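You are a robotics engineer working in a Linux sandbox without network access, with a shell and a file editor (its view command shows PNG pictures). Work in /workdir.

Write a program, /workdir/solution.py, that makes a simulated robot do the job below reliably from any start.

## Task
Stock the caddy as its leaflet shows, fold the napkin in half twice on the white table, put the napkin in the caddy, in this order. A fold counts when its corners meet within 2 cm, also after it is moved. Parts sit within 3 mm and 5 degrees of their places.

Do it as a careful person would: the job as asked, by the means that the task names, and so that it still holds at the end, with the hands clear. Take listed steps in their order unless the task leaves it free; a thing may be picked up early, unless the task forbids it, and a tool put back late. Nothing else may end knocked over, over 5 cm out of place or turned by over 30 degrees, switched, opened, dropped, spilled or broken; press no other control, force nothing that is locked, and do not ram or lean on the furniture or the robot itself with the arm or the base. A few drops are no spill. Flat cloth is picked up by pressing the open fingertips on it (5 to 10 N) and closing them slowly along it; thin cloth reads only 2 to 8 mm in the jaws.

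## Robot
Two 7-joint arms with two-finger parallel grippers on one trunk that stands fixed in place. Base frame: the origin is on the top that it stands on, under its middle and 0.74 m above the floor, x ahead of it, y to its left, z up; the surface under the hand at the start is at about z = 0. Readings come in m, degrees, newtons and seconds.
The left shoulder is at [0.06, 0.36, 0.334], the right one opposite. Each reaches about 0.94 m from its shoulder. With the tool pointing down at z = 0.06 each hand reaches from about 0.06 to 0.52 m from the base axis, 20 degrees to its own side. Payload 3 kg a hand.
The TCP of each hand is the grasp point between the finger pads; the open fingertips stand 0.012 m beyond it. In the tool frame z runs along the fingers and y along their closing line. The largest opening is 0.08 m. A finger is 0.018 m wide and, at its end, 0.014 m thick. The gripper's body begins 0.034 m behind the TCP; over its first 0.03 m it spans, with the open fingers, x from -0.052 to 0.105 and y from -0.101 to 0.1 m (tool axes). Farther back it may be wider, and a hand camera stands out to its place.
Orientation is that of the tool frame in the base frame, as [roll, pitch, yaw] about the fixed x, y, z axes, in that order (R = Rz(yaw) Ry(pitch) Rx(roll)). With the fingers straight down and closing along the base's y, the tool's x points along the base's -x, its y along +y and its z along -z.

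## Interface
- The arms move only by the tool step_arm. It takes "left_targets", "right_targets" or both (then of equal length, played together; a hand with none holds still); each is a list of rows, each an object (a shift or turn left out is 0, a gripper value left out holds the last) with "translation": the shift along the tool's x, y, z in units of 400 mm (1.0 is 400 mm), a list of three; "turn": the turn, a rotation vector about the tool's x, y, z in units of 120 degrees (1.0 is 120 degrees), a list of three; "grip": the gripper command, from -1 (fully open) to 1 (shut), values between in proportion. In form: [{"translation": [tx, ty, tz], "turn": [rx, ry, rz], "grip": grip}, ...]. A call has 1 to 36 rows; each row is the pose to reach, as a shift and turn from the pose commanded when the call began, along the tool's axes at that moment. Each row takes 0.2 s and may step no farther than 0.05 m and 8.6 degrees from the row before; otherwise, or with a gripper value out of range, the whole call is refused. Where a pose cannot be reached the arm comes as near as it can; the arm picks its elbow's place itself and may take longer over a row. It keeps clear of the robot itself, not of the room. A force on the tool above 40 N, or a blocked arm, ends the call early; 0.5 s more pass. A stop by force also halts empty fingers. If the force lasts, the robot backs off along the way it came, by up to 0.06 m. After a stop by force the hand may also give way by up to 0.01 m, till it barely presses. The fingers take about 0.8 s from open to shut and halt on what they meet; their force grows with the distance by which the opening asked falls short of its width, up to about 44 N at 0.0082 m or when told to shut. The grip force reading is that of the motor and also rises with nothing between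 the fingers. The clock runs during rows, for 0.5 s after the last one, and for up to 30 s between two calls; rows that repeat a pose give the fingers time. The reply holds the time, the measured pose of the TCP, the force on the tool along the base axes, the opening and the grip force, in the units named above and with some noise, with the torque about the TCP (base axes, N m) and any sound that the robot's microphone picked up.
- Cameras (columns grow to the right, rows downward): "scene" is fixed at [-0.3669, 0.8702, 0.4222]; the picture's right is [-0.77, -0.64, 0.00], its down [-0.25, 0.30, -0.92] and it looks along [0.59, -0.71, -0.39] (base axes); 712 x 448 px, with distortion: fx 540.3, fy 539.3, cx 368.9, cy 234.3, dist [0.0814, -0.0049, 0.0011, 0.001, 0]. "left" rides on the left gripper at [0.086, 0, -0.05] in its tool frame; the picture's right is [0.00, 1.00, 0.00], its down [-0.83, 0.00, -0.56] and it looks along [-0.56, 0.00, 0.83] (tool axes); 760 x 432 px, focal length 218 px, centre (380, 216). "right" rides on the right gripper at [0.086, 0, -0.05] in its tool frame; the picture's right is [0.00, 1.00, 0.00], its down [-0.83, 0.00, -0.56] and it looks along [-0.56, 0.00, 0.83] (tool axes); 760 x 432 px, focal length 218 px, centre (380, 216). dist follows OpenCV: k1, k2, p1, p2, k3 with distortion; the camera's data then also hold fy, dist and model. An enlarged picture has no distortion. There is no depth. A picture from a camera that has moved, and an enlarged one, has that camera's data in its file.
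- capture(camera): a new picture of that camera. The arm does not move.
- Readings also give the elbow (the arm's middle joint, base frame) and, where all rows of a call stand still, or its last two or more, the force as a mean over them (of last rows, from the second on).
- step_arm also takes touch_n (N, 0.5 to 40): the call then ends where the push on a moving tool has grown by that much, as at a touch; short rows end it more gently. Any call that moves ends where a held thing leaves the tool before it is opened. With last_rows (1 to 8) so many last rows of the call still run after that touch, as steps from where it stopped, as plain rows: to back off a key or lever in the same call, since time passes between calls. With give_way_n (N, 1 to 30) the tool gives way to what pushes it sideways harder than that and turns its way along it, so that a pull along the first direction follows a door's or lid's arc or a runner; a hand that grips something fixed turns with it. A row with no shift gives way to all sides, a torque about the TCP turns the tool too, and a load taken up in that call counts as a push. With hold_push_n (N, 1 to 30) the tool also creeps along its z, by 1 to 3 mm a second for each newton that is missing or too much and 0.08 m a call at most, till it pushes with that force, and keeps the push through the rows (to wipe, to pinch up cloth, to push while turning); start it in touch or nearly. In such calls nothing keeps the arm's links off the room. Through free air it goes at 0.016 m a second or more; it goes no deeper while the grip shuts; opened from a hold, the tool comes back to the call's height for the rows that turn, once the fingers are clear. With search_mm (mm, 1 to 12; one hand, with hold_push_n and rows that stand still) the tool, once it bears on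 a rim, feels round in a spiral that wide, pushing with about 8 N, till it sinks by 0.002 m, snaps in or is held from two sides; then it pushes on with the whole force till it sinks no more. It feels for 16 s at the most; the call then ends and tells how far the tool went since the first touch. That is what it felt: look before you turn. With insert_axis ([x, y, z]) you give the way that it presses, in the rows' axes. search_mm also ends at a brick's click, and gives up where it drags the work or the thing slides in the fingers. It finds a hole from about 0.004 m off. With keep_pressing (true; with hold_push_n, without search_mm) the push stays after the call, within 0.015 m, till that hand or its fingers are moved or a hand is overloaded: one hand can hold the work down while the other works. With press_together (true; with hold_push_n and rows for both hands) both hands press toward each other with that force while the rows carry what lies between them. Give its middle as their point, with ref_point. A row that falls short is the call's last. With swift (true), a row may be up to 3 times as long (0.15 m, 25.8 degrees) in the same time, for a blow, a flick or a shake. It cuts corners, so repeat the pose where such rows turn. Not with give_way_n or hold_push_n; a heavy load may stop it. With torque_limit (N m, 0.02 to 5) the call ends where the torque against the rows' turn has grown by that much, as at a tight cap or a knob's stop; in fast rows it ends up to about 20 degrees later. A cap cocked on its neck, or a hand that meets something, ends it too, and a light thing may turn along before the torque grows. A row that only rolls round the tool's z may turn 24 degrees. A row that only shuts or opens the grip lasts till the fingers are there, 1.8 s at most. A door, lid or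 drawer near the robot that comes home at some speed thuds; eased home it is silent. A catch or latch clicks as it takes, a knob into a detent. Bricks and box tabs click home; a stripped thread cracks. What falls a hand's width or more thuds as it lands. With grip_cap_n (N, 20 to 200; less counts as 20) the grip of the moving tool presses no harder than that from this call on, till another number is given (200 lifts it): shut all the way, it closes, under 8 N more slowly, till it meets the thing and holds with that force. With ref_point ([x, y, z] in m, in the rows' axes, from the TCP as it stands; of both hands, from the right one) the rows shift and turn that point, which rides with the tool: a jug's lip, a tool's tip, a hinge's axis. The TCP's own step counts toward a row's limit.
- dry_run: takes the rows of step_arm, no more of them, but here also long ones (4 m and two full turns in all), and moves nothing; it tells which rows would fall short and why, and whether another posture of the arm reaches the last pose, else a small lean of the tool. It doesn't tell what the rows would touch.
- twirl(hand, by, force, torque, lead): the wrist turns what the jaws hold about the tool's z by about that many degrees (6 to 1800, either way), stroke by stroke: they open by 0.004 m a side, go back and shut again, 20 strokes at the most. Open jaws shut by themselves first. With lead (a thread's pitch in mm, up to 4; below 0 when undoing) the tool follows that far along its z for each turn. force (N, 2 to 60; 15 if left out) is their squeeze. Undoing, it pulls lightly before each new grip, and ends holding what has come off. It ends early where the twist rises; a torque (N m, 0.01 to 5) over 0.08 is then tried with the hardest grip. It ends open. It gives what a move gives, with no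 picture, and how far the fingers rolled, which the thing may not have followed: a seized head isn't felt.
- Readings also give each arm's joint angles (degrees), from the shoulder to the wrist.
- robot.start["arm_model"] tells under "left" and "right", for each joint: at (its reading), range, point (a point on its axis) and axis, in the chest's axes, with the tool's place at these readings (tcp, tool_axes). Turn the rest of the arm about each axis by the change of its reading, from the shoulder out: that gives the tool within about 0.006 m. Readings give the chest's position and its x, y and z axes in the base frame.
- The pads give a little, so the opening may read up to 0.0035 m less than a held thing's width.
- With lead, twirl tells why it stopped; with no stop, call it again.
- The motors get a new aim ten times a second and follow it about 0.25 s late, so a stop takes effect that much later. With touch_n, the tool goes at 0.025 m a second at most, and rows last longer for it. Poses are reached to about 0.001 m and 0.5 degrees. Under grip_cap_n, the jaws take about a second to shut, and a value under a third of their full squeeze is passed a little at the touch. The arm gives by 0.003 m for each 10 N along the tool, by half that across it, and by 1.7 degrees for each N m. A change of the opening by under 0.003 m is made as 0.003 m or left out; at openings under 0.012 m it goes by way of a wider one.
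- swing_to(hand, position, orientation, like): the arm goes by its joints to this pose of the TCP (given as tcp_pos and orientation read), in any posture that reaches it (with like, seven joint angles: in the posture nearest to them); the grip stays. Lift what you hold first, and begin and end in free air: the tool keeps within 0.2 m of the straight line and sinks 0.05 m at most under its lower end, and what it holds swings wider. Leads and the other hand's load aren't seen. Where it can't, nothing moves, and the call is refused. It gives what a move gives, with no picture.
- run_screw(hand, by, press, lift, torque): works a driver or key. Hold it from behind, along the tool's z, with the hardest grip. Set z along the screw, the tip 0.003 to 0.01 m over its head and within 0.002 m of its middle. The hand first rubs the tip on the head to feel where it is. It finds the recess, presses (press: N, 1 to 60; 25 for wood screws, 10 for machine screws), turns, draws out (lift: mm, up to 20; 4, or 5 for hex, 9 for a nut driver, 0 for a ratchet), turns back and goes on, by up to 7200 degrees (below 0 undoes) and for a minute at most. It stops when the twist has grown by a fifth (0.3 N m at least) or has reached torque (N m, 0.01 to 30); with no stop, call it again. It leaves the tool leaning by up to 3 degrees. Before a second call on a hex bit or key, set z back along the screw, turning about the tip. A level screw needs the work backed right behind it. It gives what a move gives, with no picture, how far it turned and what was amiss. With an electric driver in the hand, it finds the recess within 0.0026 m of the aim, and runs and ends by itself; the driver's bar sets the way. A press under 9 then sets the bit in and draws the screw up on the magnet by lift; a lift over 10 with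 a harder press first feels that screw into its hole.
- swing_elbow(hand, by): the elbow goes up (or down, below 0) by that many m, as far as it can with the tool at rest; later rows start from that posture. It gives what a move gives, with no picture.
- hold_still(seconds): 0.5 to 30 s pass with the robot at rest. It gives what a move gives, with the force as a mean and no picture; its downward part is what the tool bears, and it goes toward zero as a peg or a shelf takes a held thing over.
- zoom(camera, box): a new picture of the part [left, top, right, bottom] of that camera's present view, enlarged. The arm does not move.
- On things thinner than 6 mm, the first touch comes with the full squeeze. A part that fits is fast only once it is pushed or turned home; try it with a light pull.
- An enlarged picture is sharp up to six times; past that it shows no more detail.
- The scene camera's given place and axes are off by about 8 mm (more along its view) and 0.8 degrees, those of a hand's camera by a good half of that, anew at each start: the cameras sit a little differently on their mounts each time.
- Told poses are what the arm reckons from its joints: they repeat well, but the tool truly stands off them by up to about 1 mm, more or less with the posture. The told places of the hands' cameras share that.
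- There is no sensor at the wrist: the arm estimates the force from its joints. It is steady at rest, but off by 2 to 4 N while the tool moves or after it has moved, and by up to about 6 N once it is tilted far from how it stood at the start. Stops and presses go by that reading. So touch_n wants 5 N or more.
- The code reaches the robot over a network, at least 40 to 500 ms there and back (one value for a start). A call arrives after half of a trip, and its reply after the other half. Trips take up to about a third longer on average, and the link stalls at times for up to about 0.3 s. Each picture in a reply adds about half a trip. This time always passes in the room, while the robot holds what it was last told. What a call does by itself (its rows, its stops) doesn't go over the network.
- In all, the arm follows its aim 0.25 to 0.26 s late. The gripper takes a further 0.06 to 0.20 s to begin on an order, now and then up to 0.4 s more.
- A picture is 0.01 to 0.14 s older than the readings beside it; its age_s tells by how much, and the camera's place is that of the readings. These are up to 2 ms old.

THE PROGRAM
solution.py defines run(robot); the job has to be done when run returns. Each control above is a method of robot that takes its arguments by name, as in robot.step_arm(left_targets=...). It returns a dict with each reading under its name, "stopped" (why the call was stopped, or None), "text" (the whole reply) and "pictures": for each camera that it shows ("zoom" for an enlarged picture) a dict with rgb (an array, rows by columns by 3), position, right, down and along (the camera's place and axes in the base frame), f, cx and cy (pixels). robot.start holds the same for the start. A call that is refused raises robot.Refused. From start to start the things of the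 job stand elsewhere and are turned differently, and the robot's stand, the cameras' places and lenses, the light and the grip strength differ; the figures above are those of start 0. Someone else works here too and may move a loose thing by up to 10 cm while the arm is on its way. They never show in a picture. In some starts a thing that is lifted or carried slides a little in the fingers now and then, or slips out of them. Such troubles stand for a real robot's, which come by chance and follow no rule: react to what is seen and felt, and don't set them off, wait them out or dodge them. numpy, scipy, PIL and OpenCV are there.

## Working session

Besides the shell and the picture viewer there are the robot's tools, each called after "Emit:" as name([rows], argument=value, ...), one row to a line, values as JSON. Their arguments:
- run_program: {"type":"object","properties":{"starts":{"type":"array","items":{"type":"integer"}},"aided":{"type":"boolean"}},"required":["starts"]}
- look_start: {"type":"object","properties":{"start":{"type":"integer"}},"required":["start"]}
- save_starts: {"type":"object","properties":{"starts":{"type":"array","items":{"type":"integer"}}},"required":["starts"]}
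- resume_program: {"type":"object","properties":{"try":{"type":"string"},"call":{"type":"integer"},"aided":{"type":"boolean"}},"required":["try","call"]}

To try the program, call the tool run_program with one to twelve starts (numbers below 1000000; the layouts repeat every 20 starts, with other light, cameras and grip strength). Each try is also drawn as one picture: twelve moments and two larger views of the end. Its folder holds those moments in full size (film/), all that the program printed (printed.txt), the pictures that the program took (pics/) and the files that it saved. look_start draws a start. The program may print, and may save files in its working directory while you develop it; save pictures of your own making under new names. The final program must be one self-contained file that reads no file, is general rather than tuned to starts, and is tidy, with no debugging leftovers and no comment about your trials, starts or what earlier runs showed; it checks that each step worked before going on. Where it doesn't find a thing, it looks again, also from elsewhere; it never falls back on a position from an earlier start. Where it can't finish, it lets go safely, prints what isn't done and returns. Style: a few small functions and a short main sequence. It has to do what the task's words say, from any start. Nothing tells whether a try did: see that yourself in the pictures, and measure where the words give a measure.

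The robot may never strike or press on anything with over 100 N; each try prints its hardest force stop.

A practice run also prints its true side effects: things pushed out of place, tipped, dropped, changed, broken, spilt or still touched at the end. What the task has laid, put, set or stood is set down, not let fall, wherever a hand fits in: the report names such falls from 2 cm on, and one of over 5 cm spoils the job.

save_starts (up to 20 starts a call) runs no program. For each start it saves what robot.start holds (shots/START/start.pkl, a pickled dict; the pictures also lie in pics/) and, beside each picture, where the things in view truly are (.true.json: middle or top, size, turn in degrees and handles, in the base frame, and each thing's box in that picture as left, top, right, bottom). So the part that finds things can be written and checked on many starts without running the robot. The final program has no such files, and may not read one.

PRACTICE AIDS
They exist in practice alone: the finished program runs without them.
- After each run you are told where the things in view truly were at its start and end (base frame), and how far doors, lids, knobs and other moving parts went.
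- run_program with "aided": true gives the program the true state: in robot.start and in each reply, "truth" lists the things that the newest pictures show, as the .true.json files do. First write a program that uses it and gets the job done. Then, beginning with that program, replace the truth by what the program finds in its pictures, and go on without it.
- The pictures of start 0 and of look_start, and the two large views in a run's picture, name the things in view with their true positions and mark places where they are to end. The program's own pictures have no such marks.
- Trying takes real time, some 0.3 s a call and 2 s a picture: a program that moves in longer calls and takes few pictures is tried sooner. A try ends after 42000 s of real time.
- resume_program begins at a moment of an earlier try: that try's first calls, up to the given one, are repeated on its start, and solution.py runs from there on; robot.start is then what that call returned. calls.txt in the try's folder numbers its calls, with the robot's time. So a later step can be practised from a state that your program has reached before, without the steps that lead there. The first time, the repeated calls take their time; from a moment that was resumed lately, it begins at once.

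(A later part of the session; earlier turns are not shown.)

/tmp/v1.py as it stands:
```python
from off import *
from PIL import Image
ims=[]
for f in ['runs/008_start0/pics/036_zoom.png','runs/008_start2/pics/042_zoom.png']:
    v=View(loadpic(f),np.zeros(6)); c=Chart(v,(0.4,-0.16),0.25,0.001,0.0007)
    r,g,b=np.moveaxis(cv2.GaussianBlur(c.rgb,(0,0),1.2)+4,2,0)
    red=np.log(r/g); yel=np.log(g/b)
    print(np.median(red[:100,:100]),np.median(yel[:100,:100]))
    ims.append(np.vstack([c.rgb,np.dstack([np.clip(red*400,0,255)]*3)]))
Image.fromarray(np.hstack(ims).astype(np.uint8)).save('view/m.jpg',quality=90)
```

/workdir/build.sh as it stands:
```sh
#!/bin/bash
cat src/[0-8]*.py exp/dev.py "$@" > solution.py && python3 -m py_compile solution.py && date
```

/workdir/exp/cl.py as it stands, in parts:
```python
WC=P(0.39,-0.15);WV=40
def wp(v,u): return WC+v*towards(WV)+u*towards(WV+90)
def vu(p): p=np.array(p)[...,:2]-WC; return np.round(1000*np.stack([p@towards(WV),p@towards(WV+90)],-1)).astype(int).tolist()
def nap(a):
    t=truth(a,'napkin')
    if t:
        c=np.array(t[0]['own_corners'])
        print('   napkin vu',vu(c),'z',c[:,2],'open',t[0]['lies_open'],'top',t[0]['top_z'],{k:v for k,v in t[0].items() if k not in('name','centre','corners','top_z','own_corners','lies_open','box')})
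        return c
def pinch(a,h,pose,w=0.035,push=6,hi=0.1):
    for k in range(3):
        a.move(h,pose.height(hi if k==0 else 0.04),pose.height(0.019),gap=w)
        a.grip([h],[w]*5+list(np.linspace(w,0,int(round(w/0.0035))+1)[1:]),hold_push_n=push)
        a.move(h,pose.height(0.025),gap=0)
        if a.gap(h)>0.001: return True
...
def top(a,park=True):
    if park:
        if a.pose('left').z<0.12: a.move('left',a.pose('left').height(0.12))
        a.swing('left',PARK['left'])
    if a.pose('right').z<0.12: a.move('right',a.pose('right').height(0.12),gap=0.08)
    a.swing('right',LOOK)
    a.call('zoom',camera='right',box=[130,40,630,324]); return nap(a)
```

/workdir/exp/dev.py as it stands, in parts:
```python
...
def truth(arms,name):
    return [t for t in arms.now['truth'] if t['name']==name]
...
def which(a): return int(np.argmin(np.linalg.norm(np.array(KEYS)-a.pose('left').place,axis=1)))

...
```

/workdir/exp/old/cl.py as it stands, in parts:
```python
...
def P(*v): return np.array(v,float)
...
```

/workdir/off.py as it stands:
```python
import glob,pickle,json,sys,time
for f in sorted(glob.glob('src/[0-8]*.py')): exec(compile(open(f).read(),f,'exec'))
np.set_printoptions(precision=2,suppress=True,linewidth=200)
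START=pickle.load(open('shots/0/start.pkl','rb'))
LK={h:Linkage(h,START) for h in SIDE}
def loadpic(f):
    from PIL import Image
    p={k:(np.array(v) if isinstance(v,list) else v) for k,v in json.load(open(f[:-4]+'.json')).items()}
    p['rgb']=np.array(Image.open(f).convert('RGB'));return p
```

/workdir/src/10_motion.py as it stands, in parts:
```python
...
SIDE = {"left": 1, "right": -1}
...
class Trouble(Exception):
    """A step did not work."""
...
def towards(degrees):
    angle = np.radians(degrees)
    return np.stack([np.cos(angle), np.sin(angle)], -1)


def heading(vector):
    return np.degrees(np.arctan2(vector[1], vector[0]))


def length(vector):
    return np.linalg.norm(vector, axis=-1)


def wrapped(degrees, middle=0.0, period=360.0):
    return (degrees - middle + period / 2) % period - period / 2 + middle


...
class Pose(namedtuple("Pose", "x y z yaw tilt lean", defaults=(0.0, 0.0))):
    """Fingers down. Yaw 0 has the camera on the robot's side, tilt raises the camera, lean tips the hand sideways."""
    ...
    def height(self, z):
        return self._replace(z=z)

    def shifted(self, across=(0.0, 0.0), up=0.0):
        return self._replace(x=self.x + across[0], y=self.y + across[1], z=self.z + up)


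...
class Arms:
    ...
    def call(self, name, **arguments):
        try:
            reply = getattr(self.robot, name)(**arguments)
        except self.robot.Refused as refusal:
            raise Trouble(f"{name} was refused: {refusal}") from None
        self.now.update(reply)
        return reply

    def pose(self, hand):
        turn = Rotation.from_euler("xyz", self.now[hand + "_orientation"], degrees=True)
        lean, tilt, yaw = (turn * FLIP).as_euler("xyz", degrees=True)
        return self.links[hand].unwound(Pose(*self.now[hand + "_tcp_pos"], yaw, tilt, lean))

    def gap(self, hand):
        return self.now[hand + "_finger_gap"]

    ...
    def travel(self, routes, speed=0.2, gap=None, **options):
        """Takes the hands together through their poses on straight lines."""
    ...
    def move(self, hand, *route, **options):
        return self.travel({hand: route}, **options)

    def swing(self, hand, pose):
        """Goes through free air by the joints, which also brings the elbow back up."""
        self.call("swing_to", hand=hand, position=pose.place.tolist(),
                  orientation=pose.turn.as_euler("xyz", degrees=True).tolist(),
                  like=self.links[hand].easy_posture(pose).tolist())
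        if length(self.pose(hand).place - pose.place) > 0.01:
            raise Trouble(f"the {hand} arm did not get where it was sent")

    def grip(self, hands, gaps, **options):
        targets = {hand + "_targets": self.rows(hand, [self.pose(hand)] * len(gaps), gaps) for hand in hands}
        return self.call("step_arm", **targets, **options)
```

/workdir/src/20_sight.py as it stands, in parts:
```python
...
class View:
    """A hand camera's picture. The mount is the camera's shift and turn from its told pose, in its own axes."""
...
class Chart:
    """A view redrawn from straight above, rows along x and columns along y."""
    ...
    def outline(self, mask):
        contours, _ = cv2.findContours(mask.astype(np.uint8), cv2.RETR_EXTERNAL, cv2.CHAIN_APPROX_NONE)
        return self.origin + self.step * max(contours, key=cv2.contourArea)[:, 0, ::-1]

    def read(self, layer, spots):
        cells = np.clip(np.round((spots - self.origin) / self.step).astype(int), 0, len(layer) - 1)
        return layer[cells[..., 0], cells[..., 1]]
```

View /workdir/view/m.jpg

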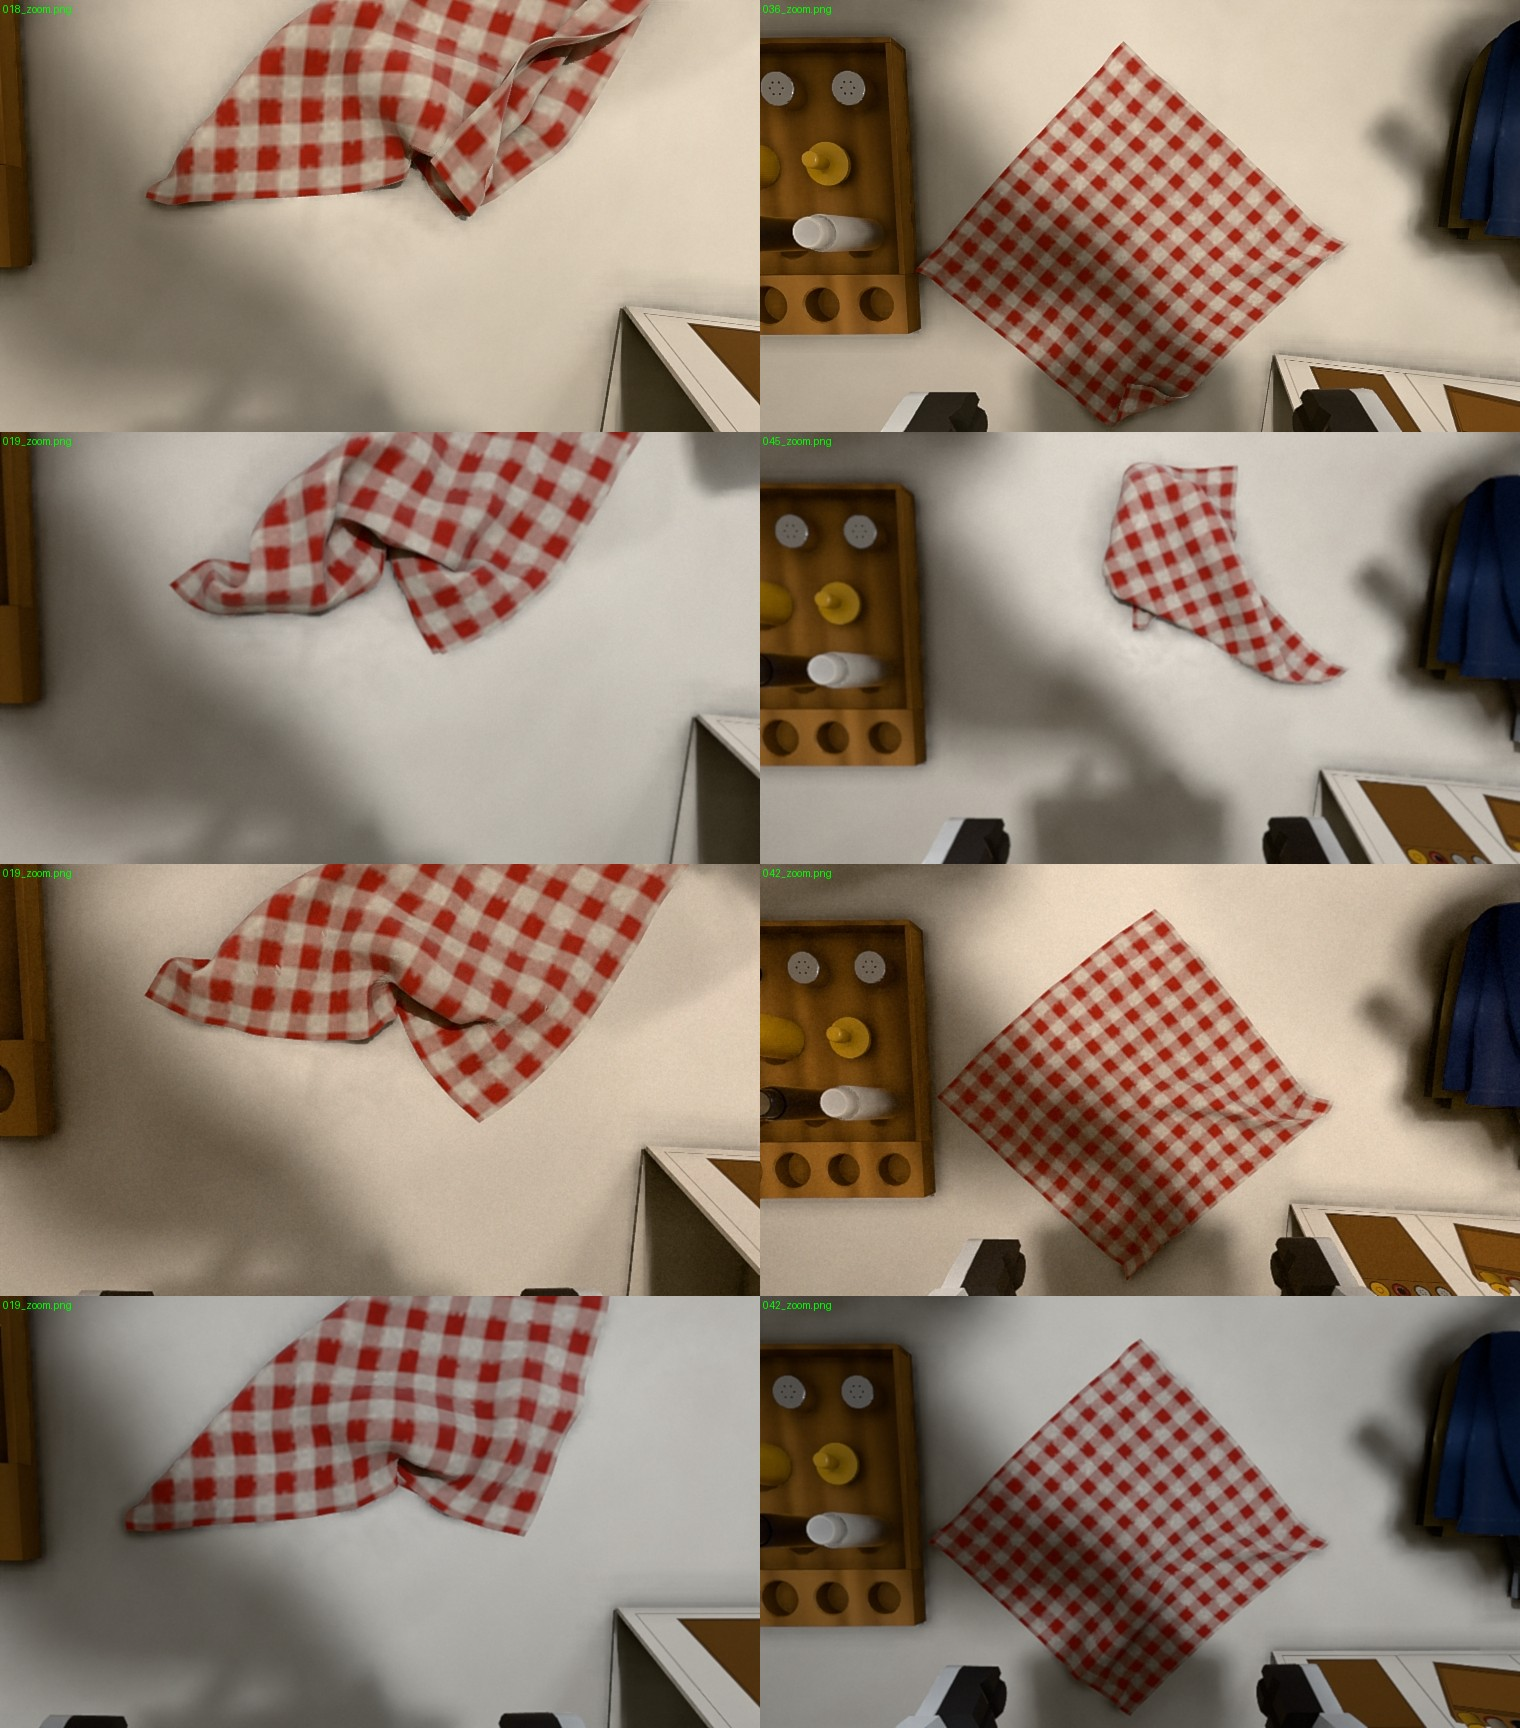

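```bash
cd /workdir; rm -f view/m.jpg; python3 - < /tmp/v1.py
```

```text
0.07221751 0.12593848
0.10754536 0.15818126
```

View /workdir/view/m.jpg

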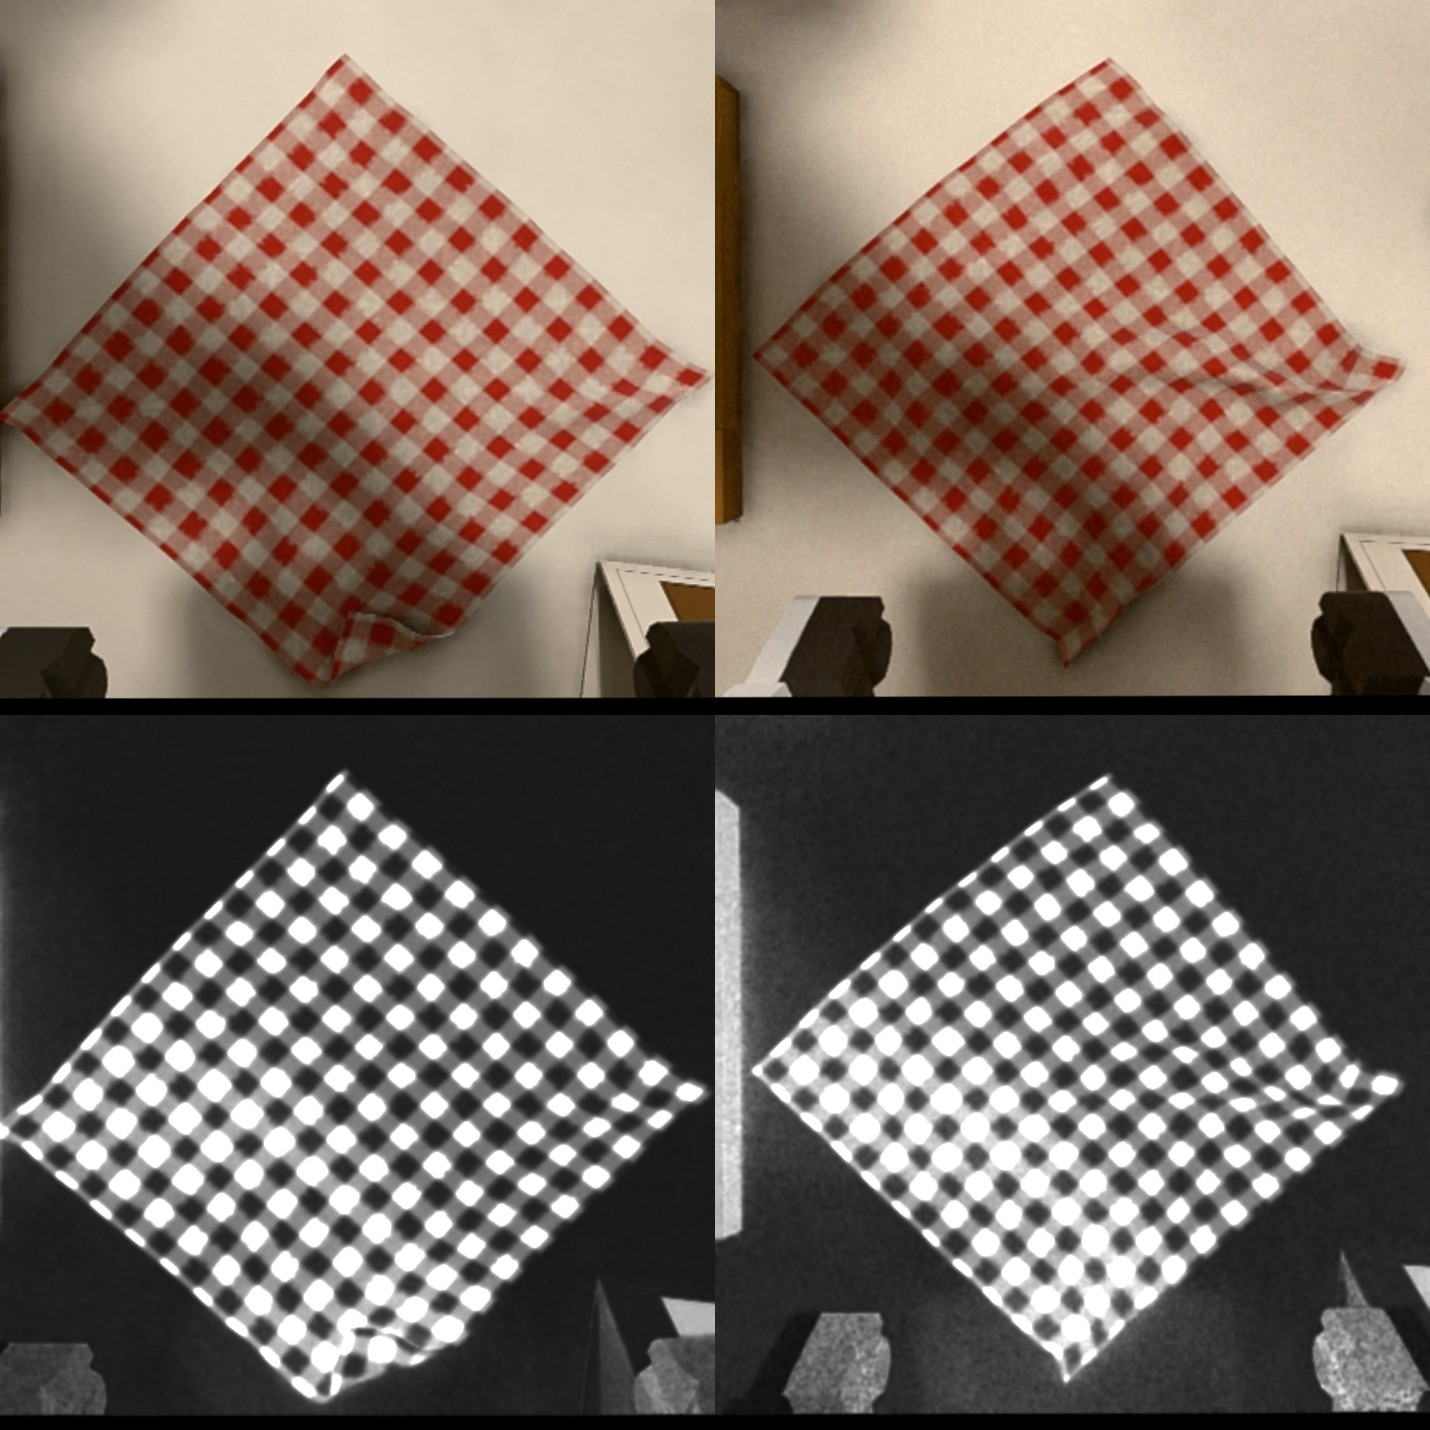

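```bash
cd /workdir && cat > src/50_clothsight.py <<'E'


# ---------------------------------------------------------------- seeing the napkin

Tip = namedtuple("Tip", "spot inward angle")


def tints(rgb, blur=1.0):
    """Red over green and green over blue, as logarithms, with the light's own cast taken out."""
    logs = np.log(cv2.GaussianBlur(rgb, (0, 0), blur) + 6)
    ratios = -np.diff(logs)
    whitest = logs[..., 2] >= np.percentile(logs[..., 2], 85)
    return np.moveaxis(ratios - np.median(ratios[whitest], 0), 2, 0)


def disc(radius):
    return cv2.getStructuringElement(cv2.MORPH_ELLIPSE, (2 * radius + 1,) * 2)


class Napkin:
    """The checked cloth as it lies in a chart."""

    def __init__(self, chart):
        red, yellow = tints(chart.rgb)
        self.chart, self.dye = chart, red - 0.6 * np.maximum(yellow, 0)
        stripes = cv2.morphologyEx((self.dye > 0.09).astype(np.uint8), cv2.MORPH_OPEN, disc(1))
        patches, count = ndimage.label(cv2.morphologyEx(stripes, cv2.MORPH_CLOSE, disc(10)))
        checks = ndimage.sum_labels(self.dye > 0.5, patches, np.arange(count + 1))
        if checks[1:].max(initial=0) < 1000:
            raise Trouble("the napkin is not in sight")
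        self.mask = ndimage.binary_fill_holes(patches == 1 + checks[1:].argmax())
        self.outline = chart.outline(self.mask)
        self.area = self.mask.sum() * chart.step ** 2
        self.middle = chart.grid[self.mask].mean(0)

    def tips(self):
        """The outline's sharp points, each with the heading that leads into the cloth and its angle."""
        around = towards(np.arange(0, 360, 5)) * np.array([0.02, 0.028, 0.036])[:, None, None]
        covered = self.chart.read(self.mask, self.outline[:, None, None] + around)
        angles = 360 * covered.mean((1, 2))
        tips = []
        for index in np.argsort(angles):
            spot = self.outline[index]
            if angles[index] < 140 and all(length(spot - tip.spot) > 0.03 for tip in tips):
                tips.append(Tip(spot, heading(around[covered[index]].sum(0)), angles[index]))
        return tips

    def bears(self, pose, width):
        """How much of the worse placed fingertip would stand on cloth."""
        along, across = np.meshgrid(np.linspace(-0.008, 0.008, 5), width / 2 + np.linspace(0.001, 0.013, 5))
        pad = along[..., None] * towards(pose.yaw) + across[..., None] * towards(pose.yaw + 90)
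        return min(self.chart.read(self.mask, pose.spot + side * pad).mean() for side in (1, -1))
E
cat > viz.py <<'E'
from off import *
from PIL import Image
def px(c,s): return tuple(int(round(x)) for x in ((np.array(s)[:2]-c.origin)/c.step)[::-1])
def drawnap(n,label=''):
    c=n.chart; im=np.ascontiguousarray(c.rgb.astype(np.uint8))
    cv2.polylines(im,[np.array([px(c,s) for s in n.outline])],True,(0,160,0),1)
    for t in n.tips():
        cv2.line(im,px(c,t.spot),px(c,t.spot+0.03*towards(t.inward)),(0,0,255),2)
        cv2.putText(im,'%d'%t.angle,px(c,t.spot),0,0.45,(0,0,0),1)
    cv2.putText(im,label,(3,14),0,0.45,(0,0,255),1)
    return im
def sheet(ims,cols,out='view/m.jpg',scale=1):
    h=max(i.shape[0] for i in ims);w=max(i.shape[1] for i in ims)
    S=np.zeros((h*((len(ims)+cols-1)//cols),w*cols,3),np.uint8)
    for k,i in enumerate(ims): S[k//cols*h:k//cols*h+i.shape[0],k%cols*w:k%cols*w+i.shape[1]]=np.clip(i,0,255)
    if scale!=1: S=cv2.resize(S,None,fx=scale,fy=scale,interpolation=cv2.INTER_AREA)
    Image.fromarray(S).save(out,quality=88)
E
rm -f view/m.jpg; python3 - <<'E'
from viz import *
ims=[]
for s in range(4):
    z=sorted(glob.glob(f'runs/008_start{s}/pics/*zoom.png'))
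    for f,m in((z[1],(0.42,-0.22)),(z[3],(0.42,-0.17))):
        t=time.time();n=Napkin(Chart(View(loadpic(f),np.zeros(6)),m,0.19,0.002)); ims.append(drawnap(n,f[5:]));print(time.time()-t)
sheet(ims,4)
E
```

```text
0.055384159088134766
0.0411992073059082
0.040004730224609375
0.04133200645446777
0.04001975059509277
0.041680097579956055
0.038511037826538086
0.040988922119140625
```

View /workdir/view/m.jpg

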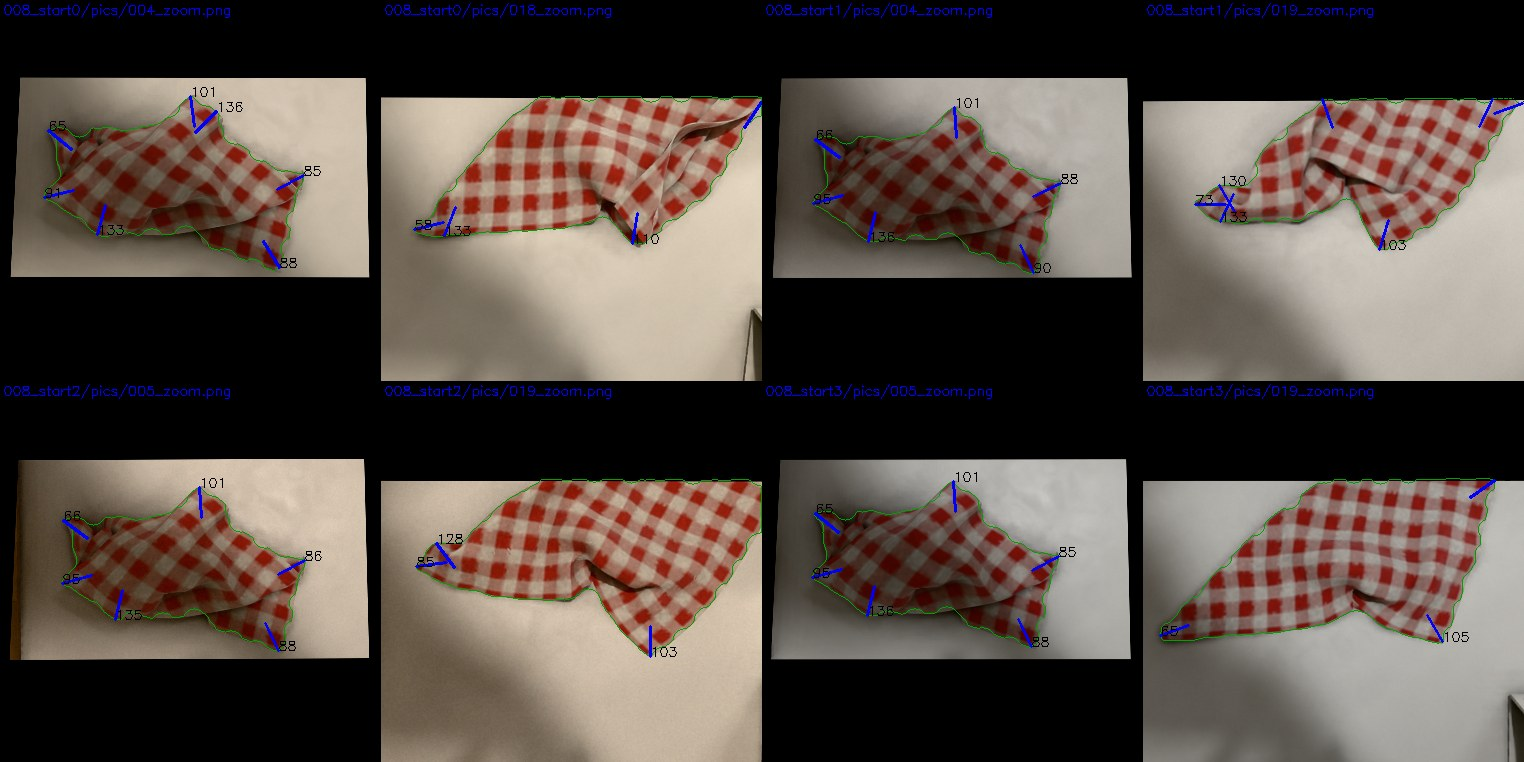

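```bash
cd /workdir && cat >> exp/cl.py <<'E'
def see(a,box=(130,30,630,314),mid=WC,reach=0.3):
    r=a.call('zoom',camera='right',box=list(box))
    return Napkin(Chart(View(r['pictures']['zoom'],a.mount['right']),mid,reach,0.002))
def snap(t,c):
    d=length(c[:,:2]-t.spot)
    return t._replace(spot=c[d.argmin(),:2]) if d.min()<0.016 else t
def spread(a,inset=0.028,w=0.028):
    c=top(a)
    a.swing('right',Pose(0.45,-0.5,0.27,0))
    g=c[2][:2]+inset*towards(-150)
    pinch(a,'left',Pose(*g,0,-150),w)
    far,near=P(0.52,-0.23),P(0.24,0.06); d=(near-far)/length(near-far); yaw=-35
    for attempt in range(3):
        a.move('left',a.pose('left').height(0.15),Pose(*(far+0.04*d),0.48,yaw,-25))
        a.move('left',Pose(*far,0.44,yaw,-25),Pose(*(near-0.05*d),0.07,yaw),Pose(*near,0.05,yaw),speed=0.15)
        a.swing('right',Pose(0.52,-0.2,0.25,0,30)); a.grip(['right'],[0.08])
        n=see(a,(180,60,620,310)); c=nap(a)
        tips=[t for t in n.tips() if 0.26<length(t.spot-near)<0.34]
        print([(vu(t.spot),round(t.angle),round(length(t.spot-near),3)) for t in n.tips()])
        if tips:
            t=snap(min(tips,key=lambda t:abs(t.angle-90)),c)
            if pinch(a,'right',Pose(*(t.spot+inset*towards(t.inward)),0,wrapped(t.inward,10,180)),w): break
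        a.move('right',a.pose('right').height(0.15)); a.swing('right',Pose(0.45,-0.5,0.27,0))
    Y={'left':WV-90,'right':WV-90+(180 if a.pose('right').yaw>40 else 0)}
    a.travel({h:[a.pose(h).height(0.15),Pose(*wp(0,SIDE[h]*0.125),0.38,Y[h])] for h in SIDE})
    a.travel({h:[Pose(*wp(0,SIDE[h]*0.17),0.38,Y[h])] for h in SIDE},speed=0.025,touch_n=5)
    d=length(a.pose('left').spot-a.pose('right').spot)/2-0.003
    print('half',d)
    a.travel({h:[Pose(*wp(v,SIDE[h]*d),z,Y[h]) for v,z in[(0,0.38),(-0.15,0.36),(-0.14,0.28),(0.10,0.03),(0.145,0.018)]] for h in SIDE},speed=0.15)
    a.grip(SIDE,[0.035])
    return top(a)
def pinch2(a,g,w,push=6):
    a.travel({h:[p.height(0.1),p.height(0.019)] for h,p in g.items()},gap=w)
    for h in g:
        a.grip([h],[w]*5+list(np.linspace(w,0,int(round(w/0.0035))+1)[1:]),hold_push_n=push)
        if a.gap(h)<=0.001: pinch(a,h,g[h],w+0.007,hi=0.04)
def arc(p,q,apex,n=10):
    out=[]
    for f in np.linspace(0,1,n+1)[1:]:
        s=0.5*f+0.5*(1-np.cos(np.pi*f))/2
        r=Pose(*(np.array(p)+(np.array(q)-np.array(p))*s))
        out.append(r.shifted(up=apex*np.sin(np.pi*f)))
    return out
def near(c,v,u): return c[length(c[:,:2]-wp(v,u)).argmin(),:2]
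def gaps(c): print('   GAPS',{f'{i}{j}':int(1000*length(c[i]-c[j])) for i,j in combinations(range(4),2) if length(c[i]-c[j])<0.12})
E
cat > exp/e9.py <<'E'
def main(a):
    s=which(a)%6
    c=spread(a)
    V,U=towards(WV),towards(WV+90)
    # w, v inset, u inset, pick yaws, place yaws, tilts
    w,iv,iu,y0,y1,t0,t1={0:(0.028,0.010,0.027,(0,0),(0,0),0,0),1:(0.028,0.010,0.027,(0,0),(0,0),-10,25),
      2:(0.028,0.025,0.012,(-90,-90),(-90,-90),0,0),3:(0.024,0.019,0.019,(-45,45),(-135,135),0,0),
      4:(0.024,0.022,0.022,(-135,-45),(-45,-135+180),0,0),5:(0.018,0.010,0.021,(0,0),(0,0),0,0)}[s]
    g={h:Pose(*(near(c,-.16,SIDE[h]*.16)+iv*V-SIDE[h]*iu*U),0.016,WV+y,t0) for h,y in zip(SIDE,y0)}
    e={h:Pose(*(near(c,.16,SIDE[h]*.16)-iv*V-SIDE[h]*iu*U),0.02,WV+y,t1) for h,y in zip(SIDE,y1)}
    a.swing('right',g['right'].height(0.14)); a.swing('left',g['left'].height(0.14))
    pinch2(a,g,w)
    for h in SIDE: a.call('zoom',camera=h,box=[260,250,500,386])
    a.travel({h:arc(g[h],e[h],0.13) for h in SIDE},speed=0.15)
    for h in SIDE: a.call('zoom',camera=h,box=[260,250,500,386])
    gaps(nap(a))
    a.grip(SIDE,[w])
    c=top(a); gaps(c)
    o=np.array(truth(a,'napkin')[0]['corners']); print('outline',vu(o))
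    free={k:c[np.argsort(k*(c[:,:2]@U))[2:],:2].mean(0) for k in(1,-1)}
    crease={k:near(o,0,k*0.16) for k in (1,-1)}
    w=0.028
    if s%2:
        iu=0.012 if s==1 else 0.027
        y=WV+(90 if s==1 else 0)-(180 if s==1 else 0)
        g={'right':Pose(*((free[1]+crease[1])/2-iu*U),0.016,y)}
        e={'right':Pose(*((free[-1]+crease[-1])/2+iu*U),0.024,y)}
        a.swing('left',Pose(0.4,0.3,0.3,-45))
    else:
        iu,iv=0.027,0.012
        g={'left':Pose(*(free[1]-iu*U-iv*V),0.016,WV-180,-15),'right':Pose(*(crease[1]-iu*U+iv*V),0.016,WV,-15)}
        e={'left':Pose(*(free[-1]+iu*U-iv*V),0.024,WV-180,-15),'right':Pose(*(crease[-1]+iu*U+iv*V),0.024,WV,-15)}
    for h in list(g)[::-1]: a.swing(h,g[h].height(0.14))
    pinch2(a,g,w)
    for h in g: a.call('zoom',camera=h,box=[260,250,500,386])
    a.travel({h:arc(g[h],e[h],0.13) for h in g},speed=0.15)
    for h in g: a.call('zoom',camera=h,box=[200,200,560,404])
    gaps(nap(a))
    a.grip(list(g),[w])
    a.travel({h:[a.pose(h).height(0.13)] for h in g})
    if 'left' in g: a.move('left',g['left'].height(0.2)._replace(x=0.45,y=-0.02,tilt=0))
    c=top(a); gaps(c)
E
./build.sh exp/cl.py exp/e9.py
```

```text
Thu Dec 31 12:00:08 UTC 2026
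```

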